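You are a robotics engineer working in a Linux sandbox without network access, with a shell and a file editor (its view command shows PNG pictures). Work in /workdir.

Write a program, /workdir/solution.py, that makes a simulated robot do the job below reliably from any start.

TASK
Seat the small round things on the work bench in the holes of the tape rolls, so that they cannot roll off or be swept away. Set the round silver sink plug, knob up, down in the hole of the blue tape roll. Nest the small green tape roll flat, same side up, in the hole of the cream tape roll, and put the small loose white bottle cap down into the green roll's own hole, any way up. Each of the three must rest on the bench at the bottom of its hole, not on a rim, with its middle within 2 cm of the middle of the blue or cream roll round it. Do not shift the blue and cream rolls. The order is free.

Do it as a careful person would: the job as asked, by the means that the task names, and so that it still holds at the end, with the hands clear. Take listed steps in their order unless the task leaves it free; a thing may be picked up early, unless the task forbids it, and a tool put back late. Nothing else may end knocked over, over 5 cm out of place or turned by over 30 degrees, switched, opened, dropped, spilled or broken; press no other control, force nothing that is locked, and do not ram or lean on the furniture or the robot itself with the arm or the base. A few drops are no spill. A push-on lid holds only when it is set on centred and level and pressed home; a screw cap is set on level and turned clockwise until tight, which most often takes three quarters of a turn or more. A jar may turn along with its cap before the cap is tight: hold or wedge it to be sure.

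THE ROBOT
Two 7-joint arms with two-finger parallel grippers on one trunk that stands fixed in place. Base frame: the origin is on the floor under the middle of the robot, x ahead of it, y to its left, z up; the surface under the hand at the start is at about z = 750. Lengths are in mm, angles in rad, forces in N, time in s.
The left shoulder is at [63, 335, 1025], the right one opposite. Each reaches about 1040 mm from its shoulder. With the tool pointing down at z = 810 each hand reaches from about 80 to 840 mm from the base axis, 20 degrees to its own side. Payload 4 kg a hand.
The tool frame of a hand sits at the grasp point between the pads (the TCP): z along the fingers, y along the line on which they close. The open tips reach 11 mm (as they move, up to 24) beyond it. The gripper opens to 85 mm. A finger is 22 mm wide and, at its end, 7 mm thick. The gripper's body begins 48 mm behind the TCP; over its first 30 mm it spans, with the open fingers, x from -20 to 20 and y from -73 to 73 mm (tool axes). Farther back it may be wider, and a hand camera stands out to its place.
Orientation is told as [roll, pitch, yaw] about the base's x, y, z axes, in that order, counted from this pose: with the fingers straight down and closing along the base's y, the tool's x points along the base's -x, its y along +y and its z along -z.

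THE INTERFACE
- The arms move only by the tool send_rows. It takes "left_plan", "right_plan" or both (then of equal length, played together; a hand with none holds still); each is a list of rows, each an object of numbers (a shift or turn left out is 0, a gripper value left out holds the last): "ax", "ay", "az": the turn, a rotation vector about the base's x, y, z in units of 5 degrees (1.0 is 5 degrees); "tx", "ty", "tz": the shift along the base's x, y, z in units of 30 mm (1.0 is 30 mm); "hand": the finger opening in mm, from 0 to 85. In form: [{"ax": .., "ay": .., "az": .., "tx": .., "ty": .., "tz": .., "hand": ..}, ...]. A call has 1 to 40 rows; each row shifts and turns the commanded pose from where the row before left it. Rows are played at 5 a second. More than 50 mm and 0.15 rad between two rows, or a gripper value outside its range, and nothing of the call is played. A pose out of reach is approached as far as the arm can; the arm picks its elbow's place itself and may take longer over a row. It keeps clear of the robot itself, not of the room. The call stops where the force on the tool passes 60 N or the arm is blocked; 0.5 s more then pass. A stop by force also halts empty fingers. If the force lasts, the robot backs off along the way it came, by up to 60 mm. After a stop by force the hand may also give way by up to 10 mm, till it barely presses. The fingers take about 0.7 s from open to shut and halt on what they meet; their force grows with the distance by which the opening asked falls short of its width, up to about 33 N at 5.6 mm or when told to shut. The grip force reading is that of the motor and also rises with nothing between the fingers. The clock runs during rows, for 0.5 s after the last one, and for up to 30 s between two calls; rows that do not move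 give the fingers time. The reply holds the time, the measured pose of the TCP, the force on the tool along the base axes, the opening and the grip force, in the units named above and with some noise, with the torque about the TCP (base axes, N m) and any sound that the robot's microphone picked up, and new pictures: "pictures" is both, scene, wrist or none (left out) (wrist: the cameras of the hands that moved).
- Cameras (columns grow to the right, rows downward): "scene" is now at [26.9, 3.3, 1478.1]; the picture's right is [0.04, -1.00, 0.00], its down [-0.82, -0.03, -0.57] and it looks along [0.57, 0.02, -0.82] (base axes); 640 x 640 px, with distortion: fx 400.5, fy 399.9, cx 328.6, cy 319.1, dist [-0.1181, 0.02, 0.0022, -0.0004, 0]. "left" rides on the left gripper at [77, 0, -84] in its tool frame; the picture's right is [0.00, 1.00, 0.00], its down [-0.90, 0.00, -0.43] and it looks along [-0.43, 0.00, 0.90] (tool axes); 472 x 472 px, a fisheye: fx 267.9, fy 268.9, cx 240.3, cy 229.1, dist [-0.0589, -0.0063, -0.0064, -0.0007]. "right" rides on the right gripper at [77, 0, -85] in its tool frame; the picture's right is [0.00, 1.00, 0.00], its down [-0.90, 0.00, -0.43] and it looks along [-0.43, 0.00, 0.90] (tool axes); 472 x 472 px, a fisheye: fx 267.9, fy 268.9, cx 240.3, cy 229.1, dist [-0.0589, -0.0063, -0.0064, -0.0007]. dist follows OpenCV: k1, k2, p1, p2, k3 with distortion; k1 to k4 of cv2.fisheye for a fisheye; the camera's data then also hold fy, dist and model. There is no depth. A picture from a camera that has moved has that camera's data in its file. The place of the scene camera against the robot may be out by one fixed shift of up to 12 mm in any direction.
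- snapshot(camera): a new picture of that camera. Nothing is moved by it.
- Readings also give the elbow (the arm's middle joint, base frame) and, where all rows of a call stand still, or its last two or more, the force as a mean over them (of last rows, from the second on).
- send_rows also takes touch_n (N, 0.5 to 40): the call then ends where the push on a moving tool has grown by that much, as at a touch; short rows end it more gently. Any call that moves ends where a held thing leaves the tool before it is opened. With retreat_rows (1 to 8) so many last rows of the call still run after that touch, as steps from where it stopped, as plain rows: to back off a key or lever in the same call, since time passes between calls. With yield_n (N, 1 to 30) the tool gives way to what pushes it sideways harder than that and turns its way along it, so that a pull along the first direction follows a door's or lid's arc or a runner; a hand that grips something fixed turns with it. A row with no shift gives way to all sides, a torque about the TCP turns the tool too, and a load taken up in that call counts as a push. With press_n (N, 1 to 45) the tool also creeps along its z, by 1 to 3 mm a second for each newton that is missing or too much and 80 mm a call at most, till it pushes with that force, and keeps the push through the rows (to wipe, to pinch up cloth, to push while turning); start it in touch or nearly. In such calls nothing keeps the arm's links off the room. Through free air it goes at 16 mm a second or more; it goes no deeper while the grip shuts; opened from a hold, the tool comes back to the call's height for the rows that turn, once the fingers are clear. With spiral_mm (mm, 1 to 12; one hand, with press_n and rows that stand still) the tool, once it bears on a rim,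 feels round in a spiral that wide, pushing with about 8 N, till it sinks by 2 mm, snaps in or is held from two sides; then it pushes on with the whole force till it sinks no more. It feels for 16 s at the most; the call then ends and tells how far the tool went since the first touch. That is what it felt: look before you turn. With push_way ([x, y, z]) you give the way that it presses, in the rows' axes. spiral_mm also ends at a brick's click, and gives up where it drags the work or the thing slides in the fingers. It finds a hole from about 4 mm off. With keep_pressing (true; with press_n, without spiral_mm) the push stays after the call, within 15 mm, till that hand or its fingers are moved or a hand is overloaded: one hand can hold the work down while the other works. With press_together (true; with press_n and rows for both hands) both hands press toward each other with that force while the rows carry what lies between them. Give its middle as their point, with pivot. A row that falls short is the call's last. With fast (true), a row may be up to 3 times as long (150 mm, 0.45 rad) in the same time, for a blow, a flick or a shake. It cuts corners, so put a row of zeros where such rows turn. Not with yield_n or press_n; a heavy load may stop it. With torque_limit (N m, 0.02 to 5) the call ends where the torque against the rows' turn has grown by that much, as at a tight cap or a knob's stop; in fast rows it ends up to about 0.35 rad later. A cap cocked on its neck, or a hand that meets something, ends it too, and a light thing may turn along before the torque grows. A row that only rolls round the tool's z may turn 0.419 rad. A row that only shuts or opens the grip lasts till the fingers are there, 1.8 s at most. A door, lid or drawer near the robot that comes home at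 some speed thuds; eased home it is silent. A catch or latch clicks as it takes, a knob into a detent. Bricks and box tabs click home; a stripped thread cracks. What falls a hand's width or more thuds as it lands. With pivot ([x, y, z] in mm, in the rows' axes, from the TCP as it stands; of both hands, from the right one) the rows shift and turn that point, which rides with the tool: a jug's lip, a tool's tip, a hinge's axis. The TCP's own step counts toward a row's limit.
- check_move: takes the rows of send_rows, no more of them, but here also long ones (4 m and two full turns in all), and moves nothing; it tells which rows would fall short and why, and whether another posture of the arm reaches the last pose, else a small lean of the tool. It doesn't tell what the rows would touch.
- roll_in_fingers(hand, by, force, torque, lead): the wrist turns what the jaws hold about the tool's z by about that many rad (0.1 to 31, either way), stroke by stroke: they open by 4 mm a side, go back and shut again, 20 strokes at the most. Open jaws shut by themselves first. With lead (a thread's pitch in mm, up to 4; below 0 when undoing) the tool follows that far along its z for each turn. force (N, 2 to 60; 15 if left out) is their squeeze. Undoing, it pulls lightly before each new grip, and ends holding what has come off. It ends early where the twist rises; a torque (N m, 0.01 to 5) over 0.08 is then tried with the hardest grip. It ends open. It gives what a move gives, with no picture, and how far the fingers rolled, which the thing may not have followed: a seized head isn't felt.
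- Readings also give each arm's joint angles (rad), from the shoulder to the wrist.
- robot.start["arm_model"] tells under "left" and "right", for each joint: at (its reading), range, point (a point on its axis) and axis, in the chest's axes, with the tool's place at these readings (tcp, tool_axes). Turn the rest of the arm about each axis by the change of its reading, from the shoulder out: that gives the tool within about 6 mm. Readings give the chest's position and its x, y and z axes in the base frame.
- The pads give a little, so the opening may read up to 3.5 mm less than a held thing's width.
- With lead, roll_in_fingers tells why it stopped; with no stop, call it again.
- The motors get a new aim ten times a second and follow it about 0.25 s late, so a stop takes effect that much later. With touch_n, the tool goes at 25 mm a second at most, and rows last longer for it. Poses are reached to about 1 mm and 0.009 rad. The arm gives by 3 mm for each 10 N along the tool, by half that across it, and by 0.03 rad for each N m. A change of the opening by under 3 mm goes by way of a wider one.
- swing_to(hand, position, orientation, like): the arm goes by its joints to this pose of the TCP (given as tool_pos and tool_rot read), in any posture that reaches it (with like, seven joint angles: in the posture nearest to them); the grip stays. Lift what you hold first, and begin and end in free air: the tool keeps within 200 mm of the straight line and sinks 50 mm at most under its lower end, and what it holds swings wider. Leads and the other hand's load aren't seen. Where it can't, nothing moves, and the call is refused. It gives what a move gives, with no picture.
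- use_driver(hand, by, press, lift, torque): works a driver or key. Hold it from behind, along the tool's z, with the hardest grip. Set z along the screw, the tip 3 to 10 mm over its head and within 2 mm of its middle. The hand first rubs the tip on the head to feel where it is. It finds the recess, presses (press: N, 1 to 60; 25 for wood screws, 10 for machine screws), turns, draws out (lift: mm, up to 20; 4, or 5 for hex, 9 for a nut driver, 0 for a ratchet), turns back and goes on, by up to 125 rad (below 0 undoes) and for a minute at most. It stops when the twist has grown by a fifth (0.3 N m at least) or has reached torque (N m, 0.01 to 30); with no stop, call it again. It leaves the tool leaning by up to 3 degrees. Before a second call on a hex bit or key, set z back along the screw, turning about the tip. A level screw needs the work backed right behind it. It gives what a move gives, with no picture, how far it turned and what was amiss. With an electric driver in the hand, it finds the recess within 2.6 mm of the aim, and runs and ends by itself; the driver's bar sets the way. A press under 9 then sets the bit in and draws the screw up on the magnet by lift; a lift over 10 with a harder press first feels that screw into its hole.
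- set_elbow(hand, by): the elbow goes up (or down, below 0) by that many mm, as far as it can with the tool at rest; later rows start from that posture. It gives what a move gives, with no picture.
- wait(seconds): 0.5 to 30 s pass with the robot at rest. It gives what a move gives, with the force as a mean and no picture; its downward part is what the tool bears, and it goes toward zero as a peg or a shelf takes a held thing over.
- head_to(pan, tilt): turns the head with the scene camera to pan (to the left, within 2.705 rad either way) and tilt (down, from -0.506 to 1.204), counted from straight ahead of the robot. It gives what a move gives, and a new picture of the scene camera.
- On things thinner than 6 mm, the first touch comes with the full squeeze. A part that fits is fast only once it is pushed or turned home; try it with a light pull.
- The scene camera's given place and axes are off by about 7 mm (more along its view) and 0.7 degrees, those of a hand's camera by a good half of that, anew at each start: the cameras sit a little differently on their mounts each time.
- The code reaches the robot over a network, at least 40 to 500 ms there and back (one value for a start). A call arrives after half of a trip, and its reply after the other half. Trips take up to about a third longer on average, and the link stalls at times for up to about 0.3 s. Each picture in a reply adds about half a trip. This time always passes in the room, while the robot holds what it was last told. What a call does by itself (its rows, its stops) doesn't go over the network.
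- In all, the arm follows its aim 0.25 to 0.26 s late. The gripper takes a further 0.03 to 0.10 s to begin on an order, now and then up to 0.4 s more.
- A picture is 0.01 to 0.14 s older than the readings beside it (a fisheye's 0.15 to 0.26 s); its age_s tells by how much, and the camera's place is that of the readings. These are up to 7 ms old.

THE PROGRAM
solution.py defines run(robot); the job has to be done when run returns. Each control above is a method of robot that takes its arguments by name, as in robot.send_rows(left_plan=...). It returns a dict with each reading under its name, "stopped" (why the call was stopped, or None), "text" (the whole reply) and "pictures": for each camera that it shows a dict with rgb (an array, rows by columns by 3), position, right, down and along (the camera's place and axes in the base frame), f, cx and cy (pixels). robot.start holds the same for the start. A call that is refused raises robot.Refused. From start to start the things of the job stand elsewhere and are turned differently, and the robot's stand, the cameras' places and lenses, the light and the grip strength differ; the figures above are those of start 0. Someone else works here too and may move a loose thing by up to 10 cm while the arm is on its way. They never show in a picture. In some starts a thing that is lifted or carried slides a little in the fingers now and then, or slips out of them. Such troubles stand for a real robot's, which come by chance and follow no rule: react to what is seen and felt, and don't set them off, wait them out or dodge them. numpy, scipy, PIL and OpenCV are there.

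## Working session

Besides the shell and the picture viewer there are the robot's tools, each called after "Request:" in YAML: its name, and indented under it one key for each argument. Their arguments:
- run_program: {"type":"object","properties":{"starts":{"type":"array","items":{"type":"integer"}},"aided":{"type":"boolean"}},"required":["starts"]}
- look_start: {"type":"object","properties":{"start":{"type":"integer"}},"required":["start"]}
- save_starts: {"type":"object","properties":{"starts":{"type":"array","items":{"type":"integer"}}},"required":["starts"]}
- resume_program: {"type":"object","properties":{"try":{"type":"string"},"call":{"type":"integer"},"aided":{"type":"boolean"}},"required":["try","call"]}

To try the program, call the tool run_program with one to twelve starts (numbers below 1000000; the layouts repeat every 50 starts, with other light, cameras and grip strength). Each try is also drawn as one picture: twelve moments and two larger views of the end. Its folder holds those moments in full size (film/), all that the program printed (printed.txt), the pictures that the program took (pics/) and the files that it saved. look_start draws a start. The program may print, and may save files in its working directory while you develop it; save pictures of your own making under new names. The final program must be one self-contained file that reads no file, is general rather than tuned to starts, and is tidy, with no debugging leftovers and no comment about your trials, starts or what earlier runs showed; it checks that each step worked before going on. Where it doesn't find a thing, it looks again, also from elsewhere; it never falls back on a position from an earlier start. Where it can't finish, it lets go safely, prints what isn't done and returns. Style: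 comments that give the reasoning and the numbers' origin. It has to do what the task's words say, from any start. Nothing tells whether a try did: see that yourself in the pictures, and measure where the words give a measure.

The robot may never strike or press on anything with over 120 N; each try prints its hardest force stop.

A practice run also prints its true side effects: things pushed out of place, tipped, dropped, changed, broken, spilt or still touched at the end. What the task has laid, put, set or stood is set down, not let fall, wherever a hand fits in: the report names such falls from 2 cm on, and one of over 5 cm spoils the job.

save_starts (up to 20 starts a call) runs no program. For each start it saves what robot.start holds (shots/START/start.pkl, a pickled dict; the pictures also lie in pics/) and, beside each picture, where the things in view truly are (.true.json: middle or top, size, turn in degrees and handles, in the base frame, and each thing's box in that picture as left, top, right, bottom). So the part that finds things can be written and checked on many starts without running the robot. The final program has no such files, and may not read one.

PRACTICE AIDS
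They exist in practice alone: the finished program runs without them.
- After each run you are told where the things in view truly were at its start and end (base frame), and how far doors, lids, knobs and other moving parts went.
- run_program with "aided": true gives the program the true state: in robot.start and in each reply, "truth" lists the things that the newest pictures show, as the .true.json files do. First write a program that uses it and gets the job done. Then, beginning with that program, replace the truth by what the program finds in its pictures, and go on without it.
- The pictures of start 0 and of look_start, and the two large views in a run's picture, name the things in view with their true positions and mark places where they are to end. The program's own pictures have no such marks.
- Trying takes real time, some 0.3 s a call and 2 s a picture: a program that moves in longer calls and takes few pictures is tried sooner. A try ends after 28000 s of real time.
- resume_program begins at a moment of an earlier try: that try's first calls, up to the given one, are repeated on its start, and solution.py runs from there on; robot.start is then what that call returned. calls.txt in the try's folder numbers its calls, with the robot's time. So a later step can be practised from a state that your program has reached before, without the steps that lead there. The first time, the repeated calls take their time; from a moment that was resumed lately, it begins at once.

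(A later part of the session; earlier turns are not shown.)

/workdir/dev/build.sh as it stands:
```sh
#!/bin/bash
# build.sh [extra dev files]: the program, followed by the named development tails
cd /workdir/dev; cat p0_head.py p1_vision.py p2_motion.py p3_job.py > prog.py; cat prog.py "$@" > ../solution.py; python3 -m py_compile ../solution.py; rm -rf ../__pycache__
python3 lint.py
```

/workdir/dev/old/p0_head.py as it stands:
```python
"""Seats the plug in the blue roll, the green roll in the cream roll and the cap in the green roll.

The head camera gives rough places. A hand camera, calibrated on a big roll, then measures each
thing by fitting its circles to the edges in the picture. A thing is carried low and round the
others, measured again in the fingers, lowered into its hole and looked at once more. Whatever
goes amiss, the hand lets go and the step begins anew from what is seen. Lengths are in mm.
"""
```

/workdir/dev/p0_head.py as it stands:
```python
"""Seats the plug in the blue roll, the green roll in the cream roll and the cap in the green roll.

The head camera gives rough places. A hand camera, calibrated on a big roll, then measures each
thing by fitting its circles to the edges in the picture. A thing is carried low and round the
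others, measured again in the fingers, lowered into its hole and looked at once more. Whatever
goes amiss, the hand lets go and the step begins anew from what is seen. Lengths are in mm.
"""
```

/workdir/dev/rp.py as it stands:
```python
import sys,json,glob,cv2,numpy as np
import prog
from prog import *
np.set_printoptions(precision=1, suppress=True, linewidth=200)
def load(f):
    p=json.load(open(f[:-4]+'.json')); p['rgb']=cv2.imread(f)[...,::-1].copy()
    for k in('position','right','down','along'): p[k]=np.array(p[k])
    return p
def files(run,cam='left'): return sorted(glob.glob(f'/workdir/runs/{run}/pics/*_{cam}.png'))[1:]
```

```bash
cd /workdir/dev; ./build.sh; diff prog_v26.py prog.py | grep '^>' | cut -c3-; grep -n -i "trial\|debug\|truth\|start [0-9]\|open(" ../solution.py
```

```text
unused [] undefined [] 988 lines; long []
    """A picture with its camera; mount is the camera's true pose against the given one.
    Gripper and clutter fill too much of a hand camera's picture for it to tell the bench's colour
    by itself, so for sorting colours it is given spots of bare bench, the best first.
    """

    def __init__(self, picture, mount=np.zeros(6), bare=None):
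        self.picture, self.mount = picture, mount
        self.bench_colour = None if bare is None else self._colour_at(bare)

    def _colour_at(self, spots):
        pixels = self.project(np.insert(spots, 2, BENCH, axis=-1))
        # The open fingers reach up to 58 % of the way down the picture.
        columns, rows = pixels[pixels[:, 1] < 0.58 * len(self.rgb)][:400].astype(int).T
        return np.log(4.0 + np.median(self.rgb[rows, columns], axis=0)) if len(rows) else None
        bench = self._commonest_dark(colours[self.seen]) if view.bench_colour is None else view.bench_colour
        relative = np.nan_to_num(colours - bench)
    def _commonest_dark(colours):
        """The commonest colour of the darker pixels, short of the black ones, is the bench's."""
def recognise(view, name, near, known):
    fits = [fit_thing([view.picture], view.mount, name, standing(xy), ON_BENCH) for xy in spots]
    fits += [fit_thing([view.picture], view.mount, name, standing(xy), ON_BENCH, (2.0, 2.0, 1.2)) for xy in known]
    The arm model lets the wrist be 260 to 735 mm from the shoulder. Only upright fingers go close
    in, where the steep forearm would make a tilted wrist flip; only the steepest tilts go far out,
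    as the arm is exact only with a bend in the elbow.
    least, most = np.interp(TILTS, [0.0, 0.15], [275.0, 330.0]), np.interp(TILTS, [0.8, 1.15], [715.0, 730.0])
    return ((spans > least) & (spans < most)).all(0)
# the tips over its foot, the lowest that the tips may go over its hole, and the most tilt wanted.
        self.view = None  # the last look
        self.in_view = set()  # the things in it
    def bare_spots(self, xy):
        """Spots 8 mm apart: those with room round them first, and of these the nearest to xy."""
        spots = self.bare[0].xy[::2, ::2].reshape(-1, 2)
        return spots[np.lexsort((np.linalg.norm(spots - xy, axis=1), self.room(spots) < 25.0))]

            view = View(self.arm.look_at(xy, height, turn), bare=self.bare_spots(xy))
            pictures.append(view.picture)
                    for spot in candidates(view, roll, xy - 200.0, xy + 200.0)]
        self.view = View(self.arm.look_at(xy, height), self.arm.mount, self.bare_spots(xy))
            place = recognise(self.view, name, xy, known)
            found = cap_on_its_side(self.view, xy, self.places["cream"])
    def serving_tilts(self, host, most):
        """For each hand, the tilts up to most at which it reaches the hole."""
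        tilts = {hand: reachable(hand, self.places[host]) for hand in self.arms}
        by_either = TILTS[tilts["left"] | tilts["right"]]
        if not by_either.size:
            raise Hopeless(f"the {LABELS[host]} is out of reach")
        most = max(most, by_either[:5].max())  # a far hole needs more, but takes the least that will do
        return {hand: allowed & (TILTS <= most) for hand, allowed in tilts.items()}

        for hand, serving in self.serving_tilts(host, grip.most_tilt).items():
        onward = np.max([(reachable(hand, spots) & serving).sum(1)
                         for hand, serving in self.serving_tilts(host, USUAL_TILT).items()], axis=0)
        # A choice of five tilts for the next grip leaves a margin for where the thing comes to stand.
        merit = np.minimum(self.room(spots, name), 100.0) - 0.15 * way + 100.0 * (onward >= min(5, onward.max()))
        return perched(self.view, name, self.places[BIG_ROLL[name]])
```

Request:
run_program:
  starts: [188,182,167,153,168,186]

```text
start 188: the program ran to its end; ended at 149 s after 59 calls; force stops 0; side effects: none; picture: runs/030_start188/film.png
truly, at the start (base frame, mm): plug middle [716.0, 728.0, 763.0], turned -157.0 degrees; work bench top [729.0, 724.0, 750.0], turned -90.0 degrees; insulating tape middle [456.0, 748.0, 759.0], turned -146.0 degrees; yellow oil bottle cap middle [570.0, 490.0, 759.0], turned -90.0 degrees; masking tape middle [342.0, 499.0, 762.0], turned -90.0 degrees; masking tape middle [660.0, 387.0, 762.0], turned -90.0 degrees; paper cup middle [764.0, 523.0, 778.0], turned -90.0 degrees
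truly, at the end (base frame, mm): plug middle [660.0, 385.0, 763.0], turned 177.0 degrees; work bench top [729.0, 724.0, 750.0], turned -90.0 degrees; insulating tape middle [342.0, 504.0, 759.0], turned -161.0 degrees; yellow oil bottle cap middle [343.0, 503.0, 759.0], turned -76.0 degrees; masking tape middle [342.0, 499.0, 762.0], turned -90.0 degrees
truly, parts that move: white helmet visor turns from 0 (shut) to 75 (open) degrees: -0 at the start, -0 to -0 on the way, -0 at the end; grey helmet visor turns from 0 (shut) to 75 (open) degrees: -0 at the start, -0 to -0 on the way, -0 at the end
Done: the plug, the green roll and the cap are seen seated.

start 182: the program ran to its end; ended at 191 s after 72 calls; force stops 0; side effects: none; picture: runs/030_start182/film.png
truly, at the start (base frame, mm): plug middle [766.0, 61.0, 763.0], turned 29.0 degrees; work bench top [1063.0, -39.0, 750.0], turned -135.0 degrees; insulating tape middle [941.0, 84.0, 759.0], turned -80.0 degrees; yellow oil bottle cap middle [785.0, -92.0, 759.0], turned -135.0 degrees; masking tape middle [600.0, -360.0, 762.0], turned -135.0 degrees; masking tape middle [716.0, -232.0, 762.0], turned -135.0 degrees
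truly, at the end (base frame, mm): plug middle [600.0, -361.0, 763.0], turned -3.0 degrees; work bench top [1063.0, -39.0, 750.0], turned -135.0 degrees; insulating tape middle [719.0, -233.0, 759.0], turned -109.0 degrees; yellow oil bottle cap middle [719.0, -233.0, 759.0], turned -143.0 degrees; masking tape middle [600.0, -360.0, 762.0], turned -135.0 degrees; matt black helmet middle [384.0, -776.0, 764.0], turned -45.0 degrees; yellow glue pack middle [840.0, -547.0, 881.0], turned -133.0 degrees; grey buffing cloth middle [752.0, -474.0, 759.0]
truly, parts that move: black and yellow helmet visor turns from 0 (shut) to 75 (open) degrees: -0 at the start, -0 to -0 on the way, -0 at the end; grey helmet visor turns from 0 (shut) to 75 (open) degrees: -0 at the start, -0 to -0 on the way, -0 at the end; white helmet visor turns from 0 (shut) to 75 (open) degrees: -0 at the start, -0 to -0 on the way, -0 at the end
Done: the plug, the green roll and the cap are seen seated.

start 167: the program ran to its end; ended at 166 s after 67 calls; force stops 0; side effects: none; picture: runs/030_start167/film.png
truly, at the start (base frame, mm): plug middle [677.0, 781.0, 763.0], turned -98.0 degrees; work bench top [729.0, 724.0, 750.0], turned -90.0 degrees; insulating tape middle [457.0, 696.0, 759.0], turned 49.0 degrees; yellow oil bottle cap middle [570.0, 490.0, 759.0], turned -90.0 degrees; masking tape middle [429.0, 568.0, 762.0], turned -90.0 degrees; masking tape middle [608.0, 201.0, 762.0], turned -90.0 degrees
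truly, at the end (base frame, mm): plug middle [608.0, 202.0, 763.0], turned -153.0 degrees; work bench top [729.0, 724.0, 750.0], turned -90.0 degrees; insulating tape middle [434.0, 564.0, 759.0], turned 38.0 degrees; yellow oil bottle cap middle [433.0, 564.0, 759.0], turned -69.0 degrees; masking tape middle [429.0, 568.0, 762.0], turned -90.0 degrees
truly, parts that move: black and yellow helmet visor turns from 0 (shut) to 75 (open) degrees: -0 at the start, -0 to -0 on the way, -0 at the end; grey helmet visor turns from 0 (shut) to 75 (open) degrees: -0 at the start, -0 to -0 on the way, -0 at the end; white helmet visor turns from 0 (shut) to 75 (open) degrees: -0 at the start, -0 to -0 on the way, -0 at the end; red helmet visor turns from 0 (shut) to 75 (open) degrees: 39.6 at the start, 39.6 to 39.6 on the way, 39.6 at the end
cap: it slipped out of the fingers; looking again
Done: the plug, the green roll and the cap are seen seated.

start 153: the program ran to its end; ended at 190 s after 87 calls; force stops 0; side effects: none; picture: runs/030_start153/film.png
truly, at the start (base frame, mm): plug middle [712.0, 718.0, 763.0], turned 58.0 degrees; work bench top [779.0, 674.0, 750.0], turned -90.0 degrees; insulating tape middle [489.0, 601.0, 759.0], turned -49.0 degrees; yellow oil bottle cap middle [620.0, 440.0, 759.0], turned -90.0 degrees; masking tape middle [464.0, 343.0, 762.0], turned -90.0 degrees; masking tape middle [569.0, 154.0, 762.0], turned -90.0 degrees; paper cup middle [814.0, 473.0, 778.0], turned -90.0 degrees; orange applicator sponge middle [812.0, 408.0, 762.0]
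truly, at the end (base frame, mm): plug middle [464.0, 343.0, 763.0], turned 40.0 degrees; work bench top [779.0, 674.0, 750.0], turned -90.0 degrees; insulating tape middle [570.0, 158.0, 759.0], turned -95.0 degrees; yellow oil bottle cap middle [571.0, 158.0, 759.0], turned -119.0 degrees
truly, parts that move: grey helmet visor turns from 0 (shut) to 75 (open) degrees: -0 at the start, -0 to -0 on the way, -0 at the end; white helmet visor turns from 0 (shut) to 75 (open) degrees: -0 at the start, -0 to -0 on the way, -0 at the end; black and yellow helmet visor turns from 0 (shut) to 75 (open) degrees: -0 at the start, -0 to -0 on the way, -0 at the end
plug: stopped in row 14 (left hand): the held thing left the tool; the commanded pose is now the measured one; looking again
green roll: stopped in row 25 (left hand): the held thing left the tool; the commanded pose is now the measured one; looking again
Done: the plug, the green roll and the cap are seen seated.

start 168: the program ran to its end; ended at 146 s after 52 calls; force stops 0; side effects: none; picture: runs/030_start168/film.png
truly, at the start (base frame, mm): plug middle [964.0, 77.0, 763.0], turned -79.0 degrees; work bench top [1027.0, -3.0, 750.0], turned -135.0 degrees; insulating tape middle [752.0, 291.0, 759.0], turned -30.0 degrees; yellow oil bottle cap middle [750.0, -56.0, 759.0], turned -135.0 degrees; masking tape middle [518.0, -112.0, 762.0], turned -135.0 degrees; masking tape middle [726.0, -192.0, 762.0], turned -135.0 degrees; grey buffing cloth middle [717.0, -439.0, 759.0]; yellow polishing cloth middle [836.0, -294.0, 754.0]; yellow glue pack middle [805.0, -511.0, 881.0], turned -133.0 degrees; orange applicator sponge middle [863.0, -215.0, 762.0]
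truly, at the end (base frame, mm): plug middle [725.0, -193.0, 763.0], turned -105.0 degrees; work bench top [1027.0, -3.0, 750.0], turned -135.0 degrees; insulating tape middle [516.0, -117.0, 759.0], turned -67.0 degrees; yellow oil bottle cap middle [516.0, -116.0, 759.0], turned -150.0 degrees; matt black helmet middle [349.0, -740.0, 764.0], turned -45.0 degrees; yellow glue pack middle [805.0, -511.0, 881.0], turned -133.0 degrees; white glaze bottle cap middle [816.0, -594.0, 883.0], turned -135.0 degrees; grey buffing cloth middle [717.0, -439.0, 759.0]; yellow oil bottle middle [789.0, -566.0, 821.0], turned -135.0 degrees; brown compound tub lid middle [839.0, -538.0, 860.0], turned -135.0 degrees
truly, parts that move: white helmet visor turns from 0 (shut) to 75 (open) degrees: -0 at the start, -0 to -0 on the way, -0 at the end; grey helmet visor turns from 0 (shut) to 75 (open) degrees: -0 at the start, -0 to -0 on the way, -0 at the end; black and yellow helmet visor turns from 0 (shut) to 75 (open) degrees: -0 at the start, -0 to -0 on the way, -0 at the end
Done: the plug, the green roll and the cap are seen seated.

start 186: the program ran to its end; ended at 178 s after 78 calls; force stops 0; side effects: none; picture: runs/030_start186/film.png
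truly, at the start (base frame, mm): plug middle [723.0, 760.0, 763.0], turned -41.0 degrees; work bench top [779.0, 724.0, 750.0], turned -90.0 degrees; insulating tape middle [423.0, 542.0, 759.0], turned 92.0 degrees; yellow oil bottle cap middle [620.0, 490.0, 759.0], turned -90.0 degrees; masking tape middle [437.0, 268.0, 762.0], turned -90.0 degrees
truly, at the end (base frame, mm): plug middle [436.0, 268.0, 763.0], turned -78.0 degrees; work bench top [779.0, 724.0, 750.0], turned -90.0 degrees; insulating tape middle [556.0, 395.0, 759.0], turned 69.0 degrees; yellow oil bottle cap middle [558.0, 398.0, 759.0], turned -104.0 degrees
truly, parts that move: grey helmet visor turns from 0 (shut) to 75 (open) degrees: -0 at the start, -0 to -0 on the way, -0 at the end; white helmet visor turns from 0 (shut) to 75 (open) degrees: -0 at the start, -0 to -0 on the way, -0 at the end
plug: stopped in row 9 (left hand): the held thing left the tool; the commanded pose is now the measured one; looking again
Done: the plug, the green roll and the cap are seen seated.
```

```bash
cd /workdir; ls; cmp solution.py dev/prog.py && echo same; wc -l solution.py; cat dev/build.sh; cat dev/chk.py
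```

```text
dev
pics
runs
shots
solution.py
start0
same
987 solution.py
#!/bin/bash
# build.sh [extra dev files]: the program, followed by the named development tails
cd /workdir/dev; cat p0_head.py p1_vision.py p2_motion.py p3_job.py > prog.py; cat prog.py "$@" > ../solution.py; python3 -m py_compile ../solution.py; rm -rf ../__pycache__
python3 lint.py
"""First and last close view of each big roll in a run: its shift, and a montage of the last views."""
from rp import *
import os
tiles=[]
for d in sorted(sum((glob.glob('/workdir/runs/'+g) for g in sys.argv[1:]),[])):
    run=os.path.basename(d); out=[]; last={}; first={}
    for cam in ('left','right'):
        F=files(run,cam); P=[load(f) for f in F]
        if len(P)<4: continue
        best=None
        for roll in ('cream','blue'):
            g=[]
            for p in P[:4]:
                c=candidates(View(p),roll,p['position'][:2]-150,p['position'][:2]+150)
                if len(c): g.append(standing(c[0]))
            if len(g)==4:
                f=fit_thing(P[:4],np.zeros(6),roll,g,ON_BENCH,(8.,5.,2.5,1.2),calibrate=True)
                if not best or f.support>best.support: best=f
        m=best.mount
        for f,p in zip(F,P):
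            if p['position'][2]>960: continue
            for roll in ('blue','cream'):
                c=candidates(View(p,m),roll,p['position'][:2]-160,p['position'][:2]+160)
                guess=[*c[:1]]+([last[roll][1][:2]] if roll in last else [])
                for xy in guess:
                    if np.linalg.norm(xy-p['position'][:2])>(40 if roll in first else 110): continue
                    ft=fit_thing([p],m,roll,standing(xy),ON_BENCH)
                    if ft.support>0.7:
                        k=os.path.basename(f)
                        if roll not in first or k<first[roll][0]: first[roll]=(k,ft.place)
                        if roll not in last or k>last[roll][0]: last[roll]=(k,ft.place,p,m)
                        break
    col=[]
    for roll,names in (('blue',['plug']),('cream',['green','cap'])):
        k,pl,p,m=last[roll]; s=f"{roll} {pl[:2]} shift {np.linalg.norm(pl-first[roll][1]):.1f} ({k[:-4]})"
        for n in names:
            kn=[pl[:2]]+([q[:2]] if n=='cap' and q is not None else [])
            q=recognise(p,m,n,pl[:2],kn); s+=f" {n} "+('NONE' if q is None else f"{np.linalg.norm(q-pl):.1f}")
        out.append(s)
        c=View(p,m).project(pl+[0,0,20]).astype(int); im=cv2.getRectSubPix(p['rgb'][...,::-1].copy(),(220,220),tuple(map(float,c)))
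        cv2.putText(im,run[9:],(4,16),0,0.55,(0,255,255),1); col.append(im)
    tiles.append(np.vstack(col)); print(run,' | '.join(out))
while len(tiles)%6: tiles.append(tiles[0]*0)
cv2.imwrite('a.png',np.vstack([np.hstack(tiles[i:i+6]) for i in range(0,len(tiles),6)]))
```

```bash
cd /workdir; sed -n 1,520p solution.py
```

```text
"""Seats the plug in the blue roll, the green roll in the cream roll and the cap in the green roll.

The head camera gives rough places. A hand camera, calibrated on a big roll, then measures each
thing by fitting its circles to the edges in the picture. A thing is carried low and round the
others, measured again in the fingers, lowered into its hole and looked at once more. Whatever
goes amiss, the hand lets go and the step begins anew from what is seen. Lengths are in mm.
"""
from collections import namedtuple
from itertools import chain

import cv2
import numpy as np
from scipy import ndimage
from scipy.linalg import block_diag
from scipy.optimize import least_squares
from scipy.spatial.transform import Rotation

BENCH = 750.0  # height of the bench top, from the task
RIM = 25.0  # height of the two big rolls

# Sizes of the things in mm: outer radius, height, radius of the hole.
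Shape = namedtuple("Shape", "radius height hole")
SHAPES = {
    "blue": Shape(56.0, RIM, 38.0),
    "cream": Shape(56.0, RIM, 38.0),
    "green": Shape(31.0, 19.0, 17.2),
    "plug": Shape(34.0, 27.0, 0.0),
    "cap": Shape(14.0, 18.0, 0.0),
}
# The circles that show as sharp edges: radius, height over the thing's foot, and +1 where the
# brighter side is inside. Blur moves an edge by about 0.3 mm toward its dark side; the radii
# include that. The plug's disc is widest 6 mm up; the cap's lit wall shows its foot as well.
CIRCLES = {
    "blue": [(56.3, RIM, 1), (37.7, RIM, -1)],
    "cream": [(56.3, RIM, 1), (37.7, RIM, -1)],
    "green": [(31.2, 19.0, 1), (17.0, 19.0, -1)],
    "plug": [(33.6, 6.0, 1)],
    "cap": [(13.8, 18.0, 1), (14.0, 0.0, 1)],
}
# What a thing looks like from afar: the height of the plane in which to look, and rings round
# its middle (from, to, colour, weight). It mostly has bare bench round it, but not inside a roll;
# the cap is white all over from above, but only a pale ring when it is upside down.
PATTERNS = {
    "blue": (RIM, [(43, 54, "blue", 1.0), (0, 32, "not blue", 1.0), (78, 90, "bench", 0.7)]),
    "cream": (RIM, [(43, 54, "white", 1.0), (17, 32, "not white", 1.0), (78, 90, "bench", 0.7)]),
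    "green": (19.0, [(22, 30, "green", 1.0), (0, 12, "not green", 1.0), (46, 56, "bench", 0.6)]),
    "plug": (8.0, [(20, 30, "pale", 1.0), (0, 20, "pale", 1.0), (42, 52, "not pale", 1.0), (42, 52, "bench", 0.6)]),
    "cap": (16.0, [(10, 14, "pale", 1.0), (0, 12, "white", 0.3), (21, 30, "not pale", 1.0), (21, 30, "bench", 1.0)]),
}

# A place is [x, y, z] of the middle of a level thing's foot. A fit may move it along the rows of
# a freedom, by no more than a row's length either way.
ON_BENCH = np.array([[15.0, 0.0, 0.0], [0.0, 15.0, 0.0]])
# A camera's mount is its shift and turn against the given pose; the scale of these is three times
# the error that the task states. The turn about its own axis is left out: that does not show in
# the middle of the picture, where the work is.
MOUNT_SCALE = np.diag([15.0] * 3 + [0.025] * 3)[:5]
Fit = namedtuple("Fit", "place support mount")
SURE = 0.6  # the share of an outline that identifies a thing; a finger or a shadow may hide the rest


def unit(angle):
    return np.stack([np.cos(angle), np.sin(angle)], -1)


def ramp(value, low, high):
    return np.clip((value - low) / (high - low), 0.0, 1.0)


def standing(xy, height=0.0):
    """The place of a thing whose foot is that high over the bench."""
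    return np.array([xy[0], xy[1], BENCH + height])


def between_pads(heading):
    """The freedom of a held thing: the pads fix it sideways, but it can slide along them and down."""
    return np.array([[*8.0 * unit(heading), 0.0], [*unit(heading + np.pi / 2), 0.0], [0.0, 0.0, 9.0]])


class View:
    """A picture with its camera; mount is the camera's true pose against the given one.

    Gripper and clutter fill too much of a hand camera's picture for it to tell the bench's colour
    by itself, so for sorting colours it is given spots of bare bench, the best first.
    """

    def __init__(self, picture, mount=np.zeros(6), bare=None):
        self.picture, self.mount = picture, mount
        self.rgb = picture["rgb"]
        self.fisheye = picture["model"] == "fisheye"
        self.focal = np.array([picture["f"], picture["fy"]])
        self.centre = np.array([picture["cx"], picture["cy"]])
        self.dist = picture["dist"]
        given = np.array([picture["right"], picture["down"], picture["along"]]).T
        self.position = picture["position"] + given @ mount[:3]
        self.axes = given @ Rotation.from_rotvec(mount[3:]).as_matrix()
        self.bench_colour = None if bare is None else self._colour_at(bare)

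    def _colour_at(self, spots):
        pixels = self.project(np.insert(spots, 2, BENCH, axis=-1))
        # The open fingers reach up to 58 % of the way down the picture.
        columns, rows = pixels[pixels[:, 1] < 0.58 * len(self.rgb)][:400].astype(int).T
        return np.log(4.0 + np.median(self.rgb[rows, columns], axis=0)) if len(rows) else None

    def _fisheye_gain(self, angle):
        return np.polyval([*self.dist[3::-1], 1.0], angle**2)

    def project(self, points):
        """Pixels of points; NaN where they are outside the picture."""
        local = (points - self.position) @ self.axes
        side = np.linalg.norm(local[..., :2], axis=-1, keepdims=True) + 1e-9
        angle = np.arctan2(side, local[..., 2:])
        if self.fisheye:
            flat = local[..., :2] / side * angle * self._fisheye_gain(angle)
        else:
            k1, k2, p1, p2, k3 = self.dist
            flat = local[..., :2] / np.maximum(local[..., 2:], 1.0)
            square = (flat**2).sum(-1, keepdims=True)
            skew = np.array([p2, p1])
            gain = np.polyval([k3, k2, k1, 1.0], square) + 2 * (flat @ skew)[..., None]
            flat = flat * gain + square * skew
        pixels = flat * self.focal + self.centre
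        # The fisheye's lit circle ends 1.0 rad off its axis; no lens model holds beyond that.
        seen = (angle < 1.0) & (pixels > 0) & (pixels < np.array(self.rgb.shape[1::-1]) - 1)
        return np.where(seen.all(-1, keepdims=True), pixels, np.nan)

    def sample(self, points):
        """Colours at a two-dimensional array of points; NaN outside the picture."""
        pixels = self.project(points).astype(np.float32)
        colours = cv2.remap(self.rgb.astype(np.float32), np.nan_to_num(pixels), None, cv2.INTER_LINEAR)
        colours[np.isnan(pixels[..., 0])] = np.nan
        return colours


class TopView:
    """A picture laid onto a level plane, and sorted into colours relative to the bench's own."""

    def __init__(self, view, low, high, height, cell):
        self.low, self.cell = np.asarray(low, float), cell
        self.xy = np.stack(np.meshgrid(*(np.arange(a, b, cell) for a, b in zip(low, high)), indexing="ij"), -1)
        colours = np.log(4.0 + view.sample(np.insert(self.xy, 2, BENCH + height, axis=-1)))
        self.seen = np.isfinite(colours[..., 0])
        # Taking the bench's colour off removes the light's brightness and cast. What is left in
        # (red, green, blue) is about (0.1, 0.4, 0.85) for the blue roll, (0, 0.5, 0.1) for the
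        # green one, 1.0 to 1.2 for cream and white and 0.3 to 1.2 for the mirroring plug.
        bench = self._commonest_dark(colours[self.seen]) if view.bench_colour is None else view.bench_colour
        relative = np.nan_to_num(colours - bench)
        red, green, blue = np.moveaxis(relative, -1, 0)
        least, most = relative.min(-1), relative.max(-1)
        grey = 1 - ramp(most - least, 0.2, 0.35)
        self.share = {
            "blue": ramp(blue - red, 0.25, 0.55),
            "green": ramp(green - np.maximum(red, blue), 0.1, 0.28),
            "white": ramp(least, 0.4, 0.8) * grey,
            "pale": ramp(least, 0.1, 0.45) * grey,
            "bench": (1 - ramp(most, 0.25, 0.5)) * ramp(least, -0.7, -0.4) * grey,
        }
        self.share.update({"not " + name: 1 - share for name, share in self.share.items()})

    @staticmethod
    def _commonest_dark(colours):
        """The commonest colour of the darker pixels, short of the black ones, is the bench's."""
        if len(colours) < 100:
            return np.zeros(3)
        brightness = colours.mean(-1)
        top = np.percentile(brightness, 60)
        counts, edges = np.histogram(brightness, 60, (min(np.percentile(brightness, 97) - 1.7, top - 0.1), top))
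        peak = edges[ndimage.gaussian_filter1d(counts.astype(float), 3).argmax()]
        return np.median(colours[np.argsort(abs(brightness - peak))[: len(colours) // 5]], axis=0)

    def distance(self, xy):
        return np.linalg.norm(self.xy - xy[:2], axis=-1)

    def ring_mean(self, image, inner, outer):
        steps = np.arange(-int(outer / self.cell), int(outer / self.cell) + 1) * self.cell
        radius = np.hypot(*np.meshgrid(steps, steps))
        kernel = ((radius >= inner) & (radius <= outer)).astype(np.float32)
        return cv2.filter2D((image * self.seen).astype(np.float32), -1, kernel / kernel.sum(),
                            borderType=cv2.BORDER_CONSTANT)


def candidates(view, name, low, high):
    """Spots between the corners low and high that have the thing's colours, the likeliest first."""
    height, rings = PATTERNS[name]
    top = TopView(view, low, high, height, 2.0)
    score = np.prod([1 - weight + weight * top.ring_mean(top.share[colour], inner, outer)
                     for inner, outer, colour, weight in rings], axis=0)
    score = ndimage.gaussian_filter(score, 1.0)
    peaks = (score == ndimage.maximum_filter(score, 15)) & (score > 0.12)
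    return top.xy[peaks][np.argsort(-score[peaks])][:4]


def find_edges(view, name, place, window):
    """Edge points within window mm of the thing's circles, and how many were looked for.

    Each circle gives (radius, height, rays to its edge points in the camera's axes).
    """
    outward = np.insert(unit(np.arange(72) * np.pi / 36), 2, 0.0, axis=-1)
    step = 0.25
    offsets = np.arange(-window - 1.5, window + 1.51, step)
    camera = view.position - place
    found, sought = [], 0
    for radius, height, sign in CIRCLES[name]:
        middle = place + [0.0, 0.0, height]
        colours = view.sample(middle + outward[:, None] * (radius + offsets)[None, :, None])
        # White and silver stand out from every roll in their weakest colour, the rolls from the
        # bench in their strongest.
        profile = colours.max(-1) if SHAPES[name].hole else colours.min(-1)
        usable = np.isfinite(profile).all(1)
        if sign > 0 and name != "plug":
            # Where the outer wall shows as a thin strip, its top edge blurs into its foot.
            wall = (outward @ camera - radius) * SHAPES[name].height / camera[2]
            usable &= (wall > 2.5) | (wall < 0.4) if height > 0 else wall > 0.4
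        profile = ndimage.gaussian_filter1d(np.nan_to_num(profile), 2, axis=1)
        slope = -sign * np.gradient(profile, step, axis=1)
        rows = np.arange(len(profile))
        best = slope[:, 6:-6].argmax(1) + 6
        before, peak, after = (slope[rows, best + k] for k in (-1, 0, 1))
        # The bench's mottle and the grain change by under 6 % a mm.
        sharp = usable & (peak >= np.maximum(before, after)) & (peak > 0.06 * (profile[rows, best] + 15))
        offset = offsets[best] + step * 0.5 * (before - after) / np.minimum(before - 2 * peak + after, -1e-6)
        points = middle + outward * (radius + offset)[:, None]
        found.append((radius, height, (points[sharp] - view.position) @ view.axes))
        sought += usable.sum()
    return found, sought


def edge_errors(view, edges, place):
    """How far, in the circles' planes, the edge points lie outside their circles."""
    errors = []
    for radius, height, rays in edges:
        camera = view.position - place - [0.0, 0.0, height]
        rays = rays @ view.axes.T
        points = camera - rays * camera[2] / rays[:, 2:]
        errors.append(np.linalg.norm(points, axis=1) - radius)
    return np.concatenate(errors)


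def fit_thing(pictures, mount, name, guess, freedom, windows=(5.0, 2.5, 1.2), calibrate=False):
    """Fits the thing's circles, and on request the camera's mount, to the edges in pictures.

    guess is one place, or one for each picture to start its edge search from. The fit's support
    is the share of the circles that has an edge within 0.6 mm or 0.8 pixels, in the worst picture.
    """
    starts = np.broadcast_to(guess, (len(pictures), 3))
    prior = np.concatenate([starts.mean(0), mount])
    moves = block_diag(freedom, MOUNT_SCALE if calibrate else MOUNT_SCALE[:0])
    state = np.zeros(len(moves))
    limits = np.where(np.arange(len(moves)) < len(freedom), 1.0, np.inf)

    def unpack(state):
        return np.split(prior + state @ moves, [3])

    def errors(state, edges):
        place, mount = unpack(state)
        return [edge_errors(View(picture, mount), found, place) for picture, (found, _) in zip(pictures, edges)]

    for window in windows:
        edges = [find_edges(View(picture, mount), name, start, window) for picture, start in zip(pictures, starts)]
        state = least_squares(lambda state: np.concatenate(errors(state, edges) + [1.5 * state]), state,
                              bounds=(-limits, limits), loss="cauchy", f_scale=0.25 * window, max_nfev=15).x
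        place, mount = unpack(state)
        starts = [place] * len(pictures)
    tolerances = [max(0.6, 0.8 * (picture["position"][2] - BENCH) / picture["f"]) for picture in pictures]
    support = min((abs(error) < tolerance).sum() / max(sought, 50)
                  for error, tolerance, (_, sought) in zip(errors(state, edges), tolerances, edges))
    return Fit(place, support, mount)


def has_its_colour(view, name, place):
    """The soft shadow at the foot of an empty hole can pass for a thing's outline, but not for its face."""
    height, rings = PATTERNS[name]
    _, radius, colour, _ = rings[0]
    top = TopView(view, place[:2] - 300.0, place[:2] + 300.0, height, 2.0)
    # A thing's own colour fills over a quarter of its outline, and none of an empty hole.
    return top.share[colour][top.distance(place) < radius].mean() > 0.1


def recognise(view, name, near, known):
    """The thing's place if a hand camera's picture of the spot near shows it flat on the bench.

    Colour patterns and the known spots give guesses, and the circles' edges bear them out. The
    known spots are also tried with narrow windows: in its hole the plug's bevel mirrors the dark
    wall, which makes a false edge 5 mm inside the true one.
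    """
    spots = [*candidates(view, name, near - 300.0, near + 300.0), *known]
    fits = [fit_thing([view.picture], view.mount, name, standing(xy), ON_BENCH) for xy in spots]
    fits += [fit_thing([view.picture], view.mount, name, standing(xy), ON_BENCH, (2.0, 2.0, 1.2)) for xy in known]
    fits.sort(key=lambda fit: -fit.support)
    return next((fit.place for fit in fits if fit.support > SURE and has_its_colour(view, name, fit.place)), None)


def patches_of(view, name, near, roll):
    """A top view on the level of the rims, and in it the numbered patches of the thing's colour."""
    top = TopView(view, near - 250.0, near + 250.0, RIM, 1.0)
    if name == "cap":
        # Its big roll is white too: the rim, 38 to 56 mm out, is blanked with 2 mm to spare.
        shows = (top.share["white"] > 0.9) & (abs(top.distance(roll) - 47.0) > 11.0)
    else:
        shows = top.share["pale" if name == "plug" else "green"] > 0.5
    patches = ndimage.label(ndimage.binary_opening(shows, iterations=2))[0]  # drops the 3 mm cardboard cores
    if name == "cap":
        # The floor beyond the bench's edge is white as well, but far larger than the cap's 620 mm2.
        patches[np.bincount(patches.ravel())[patches] > 1200] = 0
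    return top, patches


def perched(view, name, roll):
    """The middle of a thing that lies on, in or against the big roll right under the camera, or None."""
    radius = SHAPES[name].radius
    top, patches = patches_of(view, name, roll[:2], roll)
    # Sheen on the bench is as pale as the plug, so that must overlap the roll itself to count.
    cover = top.ring_mean((patches > 0) & (top.distance(roll) < (54.0 if name == "plug" else 66.0)), 0.0, radius)
    if cover.max() < 0.08:
        return None
    middle = top.xy.reshape(-1, 2)[cover.argmax()]
    for _ in range(3):
        middle = top.xy[(patches > 0) & (top.distance(middle) < 1.5 * radius)].mean(0)
    return middle


def cap_on_its_side(view, near, roll):
    """The middle and the axis's angle of a patch outside the roll like the cap's side (28 by 18 mm), or None."""
    top, patches = patches_of(view, "cap", near, roll)
    for label in np.unique(patches * (top.distance(near) < 120.0) * (top.distance(roll) > 47.0))[1:]:
        points = top.xy[patches == label]
        middle, sides, degrees = cv2.minAreaRect(points.astype(np.float32))
        if 13.0 < min(sides) < 0.87 * max(sides) < 27.0 and len(points) > max(300.0, 0.85 * np.prod(sides)):
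            return np.array(middle), np.radians(degrees + 90.0 * (sides[1] < sides[0]))
    return None


SHOULDER = {"left": np.array([63.0, 335.0, 1025.0]), "right": np.array([63.0, -335.0, 1025.0])}
# Here an arm is out of the other's way and out of the head's view of the bench.
PARK = {"left": np.array([175.0, 750.0, 1080.0]), "right": np.array([450.0, -520.0, 1080.0])}
FINGERS_DOWN = np.diag([-1.0, 1.0, -1.0])
WRIST = 309.5  # from the wrist's middle to the TCP, in the arm model
OPEN = 85.0
TILTS = np.radians(np.arange(71))  # beyond 70 degrees the gripper's body would meet the bench
# At this tilt the hand camera looks straight down on what the fingers hold, and it stands only
# 34 mm instead of 77 mm out toward whatever is behind the thing.
USUAL_TILT = np.radians(25)

# The hand works with its camera ahead. heading is the way that the camera stands out, and the
# fingers point forward along it by tilt; so they always close along a level line.
Pose = namedtuple("Pose", "position heading tilt")


class Setback(Exception):
    """A step did not go as meant; the hand lets go and the step begins anew with a look."""


class Hopeless(Exception):
    """Another attempt at the step would be of no use."""


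def azimuth(hand, xy):
    away = xy[..., :2] - SHOULDER[hand][:2]
    return np.arctan2(away[..., 1], away[..., 0])


def tool_axes(heading, tilt):
    return Rotation.from_euler("zyz", [np.pi, -tilt, heading]).as_matrix() @ FINGERS_DOWN


def tips_at(xy, height, heading, tilt, opening):
    """The pose with the fingertips either side of xy, their lowest corner that high over the bench."""
    # The fingers swing on 57 mm links: their tips are 11 mm beyond the TCP when open, 24 when shut.
    beyond = np.sqrt(57.15**2 - (opening / 2 - 5.9) ** 2) - 32.85
    # The pads are 22 mm wide. The more they tilt, the nearer their low corner is brought to xy,
    # since that corner is what reaches down along a round thing's side.
    back = beyond * np.sin(tilt) - 11 * np.cos(tilt) + 11 * np.tan(np.pi / 4 - tilt)
    z = BENCH + height + beyond * np.cos(tilt) + 11 * np.sin(tilt)
    return Pose(np.append(xy[:2] - back * unit(heading), z), heading, tilt)


def raised(pose, by):
    return pose._replace(position=pose.position + [0.0, 0.0, by])


# Where the wrist is at each tilt, for fingertips on the bench at the origin and heading 0.
WRIST_PLACES = np.array([tips_at(np.zeros(2), 0.0, 0.0, tilt, 30.0).position - WRIST * tool_axes(0.0, tilt)[:, 2]
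                         for tilt in TILTS])


def reachable(hand, xy, turn=0.0, heights=(5.0, 50.0)):
    """For each of TILTS, whether the tips get to xy, heading that far off the line from the shoulder.

    The arm model lets the wrist be 260 to 735 mm from the shoulder. Only upright fingers go close
    in, where the steep forearm would make a tilted wrist flip; only the steepest tilts go far out,
    as the arm is exact only with a bend in the elbow.
    """
    ahead = unit(azimuth(hand, xy) + turn)[..., None, :] * WRIST_PLACES[:, :1]
    level = np.linalg.norm(xy[..., None, :2] + ahead - SHOULDER[hand][:2], axis=-1)
    spans = np.array([np.hypot(level, WRIST_PLACES[:, 2] + height - SHOULDER[hand][2]) for height in heights])
    least, most = np.interp(TILTS, [0.0, 0.15], [275.0, 330.0]), np.interp(TILTS, [0.8, 1.15], [715.0, 730.0])
    return ((spans > least) & (spans < most)).all(0)


def nearest_tilt(allowed, wanted=USUAL_TILT):
    return TILTS[allowed][abs(TILTS[allowed] - wanted).argmin()]


class Arm:
    """One arm: its last readings, its commanded pose (aim) and its camera's mount once measured."""

    def __init__(self, robot, hand):
        self.robot, self.hand = robot, hand
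        self.mount = None
        self.parked = False
        self._read(robot.start)
        # Count the heading's full turns so that coming round to the working heading brings the
        # last joint to the middle of its range and not against its end.
        last_joint = robot.start[hand + "_joint angles"][6] * robot.start["arm_model"][hand]["axis"][6][2]
        self._aim_as_measured(azimuth(hand, self.position) + last_joint)

    def _read(self, reply):
        self.position = np.array(reply[self.hand + "_tool_pos"])
        self.axes = Rotation.from_euler("xyz", reply[self.hand + "_tool_rot"]).as_matrix() @ FINGERS_DOWN
        self.opening = reply[self.hand + "_gripper_width"]
        self.picture = (reply.get("pictures") or {}).get(self.hand)

    def _aim_as_measured(self, near_heading):
        heading = np.arctan2(self.axes[0, 1], -self.axes[1, 1])
        heading += 2 * np.pi * np.round((near_heading - heading) / (2 * np.pi))
        self.aim = Pose(self.position, heading, np.arctan2(self.axes[:2, 2] @ unit(heading), -self.axes[2, 2]))

    def _send(self, rows, **options):
        reply = self.robot.send_rows(**{self.hand + "_plan": rows}, **options)
        self._read(reply)
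        return reply["stopped"]

    def _rows_to(self, poses, step):
        """Rows along straight lines through the poses, each with the heading that it ends at."""
        last = self.aim
        for pose in poses:
            turn = np.hypot(pose.heading - last.heading, pose.tilt - last.tilt)
            count = 1 + int(max(np.linalg.norm(pose.position - last.position) / step, turn / 0.13))
            angles = np.linspace(last[1:], pose[1:], count + 1)
            for before, after in zip(angles, angles[1:]):
                spin = Rotation.from_matrix(tool_axes(*after) @ tool_axes(*before).T).as_rotvec()
                values = [*(spin / np.radians(5)), *((pose.position - last.position) / count / 30)]
                yield dict(zip(("ax", "ay", "az", "tx", "ty", "tz"), map(float, values))), after[0]
            last = pose

    def move(self, *poses, step=45.0, opening=None, picture=False, gently=False):
        """Goes through the poses, step mm a row. Going gently it halts at a touch, and says so."""
        rows, headings = map(list, zip(*self._rows_to(poses, step)))
        if opening is not None:
            rows[0]["hand"] = float(opening)
        if picture:
            rows += [{"tx": 0.0}] * 3  # the arm is 0.25 s late and the picture 0.26 s old
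        self.parked = False
        for first in range(0, len(rows), 40):
            options = {"touch_n": 3.0} if gently else {}  # well over the force reading's noise
            if picture and first + 40 >= len(rows):
                options["pictures"] = "wrist"
            stopped = self._send(rows[first:first + 40], **options)
            if stopped:
                self._aim_as_measured(np.mean(headings[min(first, len(headings) - 1):first + 40]))
                if gently and "as was asked" in stopped:
                    return True
                raise Setback(stopped)
        self.aim = poses[-1]
        if np.linalg.norm(self.position - self.aim.position) > 10.0:
            self._aim_as_measured(self.aim.heading)
            raise Setback("the arm fell short of its aim")
        return False

    def correct(self, position):
        """Takes out the millimetre or two by which a long move misses."""
        for _ in range(2):
            miss = position - self.position
            if np.linalg.norm(miss) > 0.8:
                self.move(self.aim._replace(position=self.aim.position + miss))

    def grip(self, opening):
        self._send([{"hand": float(np.clip(opening, 0.0, OPEN))}])

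    def swing(self, goal, **options):
        """Goes round the shoulder, on an arc that keeps high for as long as it can."""
        shoulder = SHOULDER[self.hand][:2]
        start, end = (np.array([np.linalg.norm(pose.position[:2] - shoulder), azimuth(self.hand, pose.position),
                                pose.position[2], pose.heading, pose.tilt]) for pose in (self.aim, goal))
        poses = []
        for share in (0.25, 0.5, 0.75):
            distance, angle, z, heading, tilt = start + share * (end - start)
            z += abs(end[2] - start[2]) * share * (1 - share)
            poses.append(Pose(np.append(shoulder + distance * unit(angle), z), heading, tilt))
        self.move(*poses, goal, **options)

    def travel(self, goal, **options):
        (self.swing if self.parked else self.move)(goal, **options)

    def park(self):
        if not self.parked:
            self.swing(Pose(PARK[self.hand], azimuth(self.hand, PARK[self.hand]), 0.0), opening=OPEN)
            self.parked = True

    def look_at(self, xy, height, turn=0.0):
        """A picture of the spot, with the tips that high and short of it, out of the camera's way."""
        outward = unit(azimuth(self.hand, xy))
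        for nearer in sorted(range(-100, 500, 20), key=abs):
            spot = xy[:2] - 45.0 * unit(azimuth(self.hand, xy) + turn) - nearer * outward
            # A turned hand gains no reach by tilting; it would only look away from the spot.
            tilts = reachable(self.hand, spot, turn, (height,)) & ((turn == 0) | (TILTS <= USUAL_TILT))
            if tilts.any():
                # The wrist may flip where the fingers tilt as much as the forearm, which is steep
                # near the shoulder. By the arm model, this keeps them 0.2 rad short of that.
                wanted = np.interp(np.linalg.norm(spot - SHOULDER[self.hand][:2]), [330.0, 620.0], [0.0, USUAL_TILT])
                pose = tips_at(spot, height, azimuth(self.hand, spot) + turn, nearest_tilt(tilts, wanted), OPEN)
                self.travel(pose, opening=OPEN, picture=True)
                return self.picture
        raise Setback("no view of the spot is within reach")


HOSTS = {"plug": "blue", "green": "cream", "cap": "green"}  # the roll that each thing goes into
BIG_ROLL = {"plug": "blue", "green": "cream", "cap": "cream"}
LABELS = {"blue": "blue roll", "cream": "cream roll", "green": "green roll", "plug": "plug", "cap": "cap"}
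# How each thing is held: its width between the pads, the opening before the grip, the height of
```

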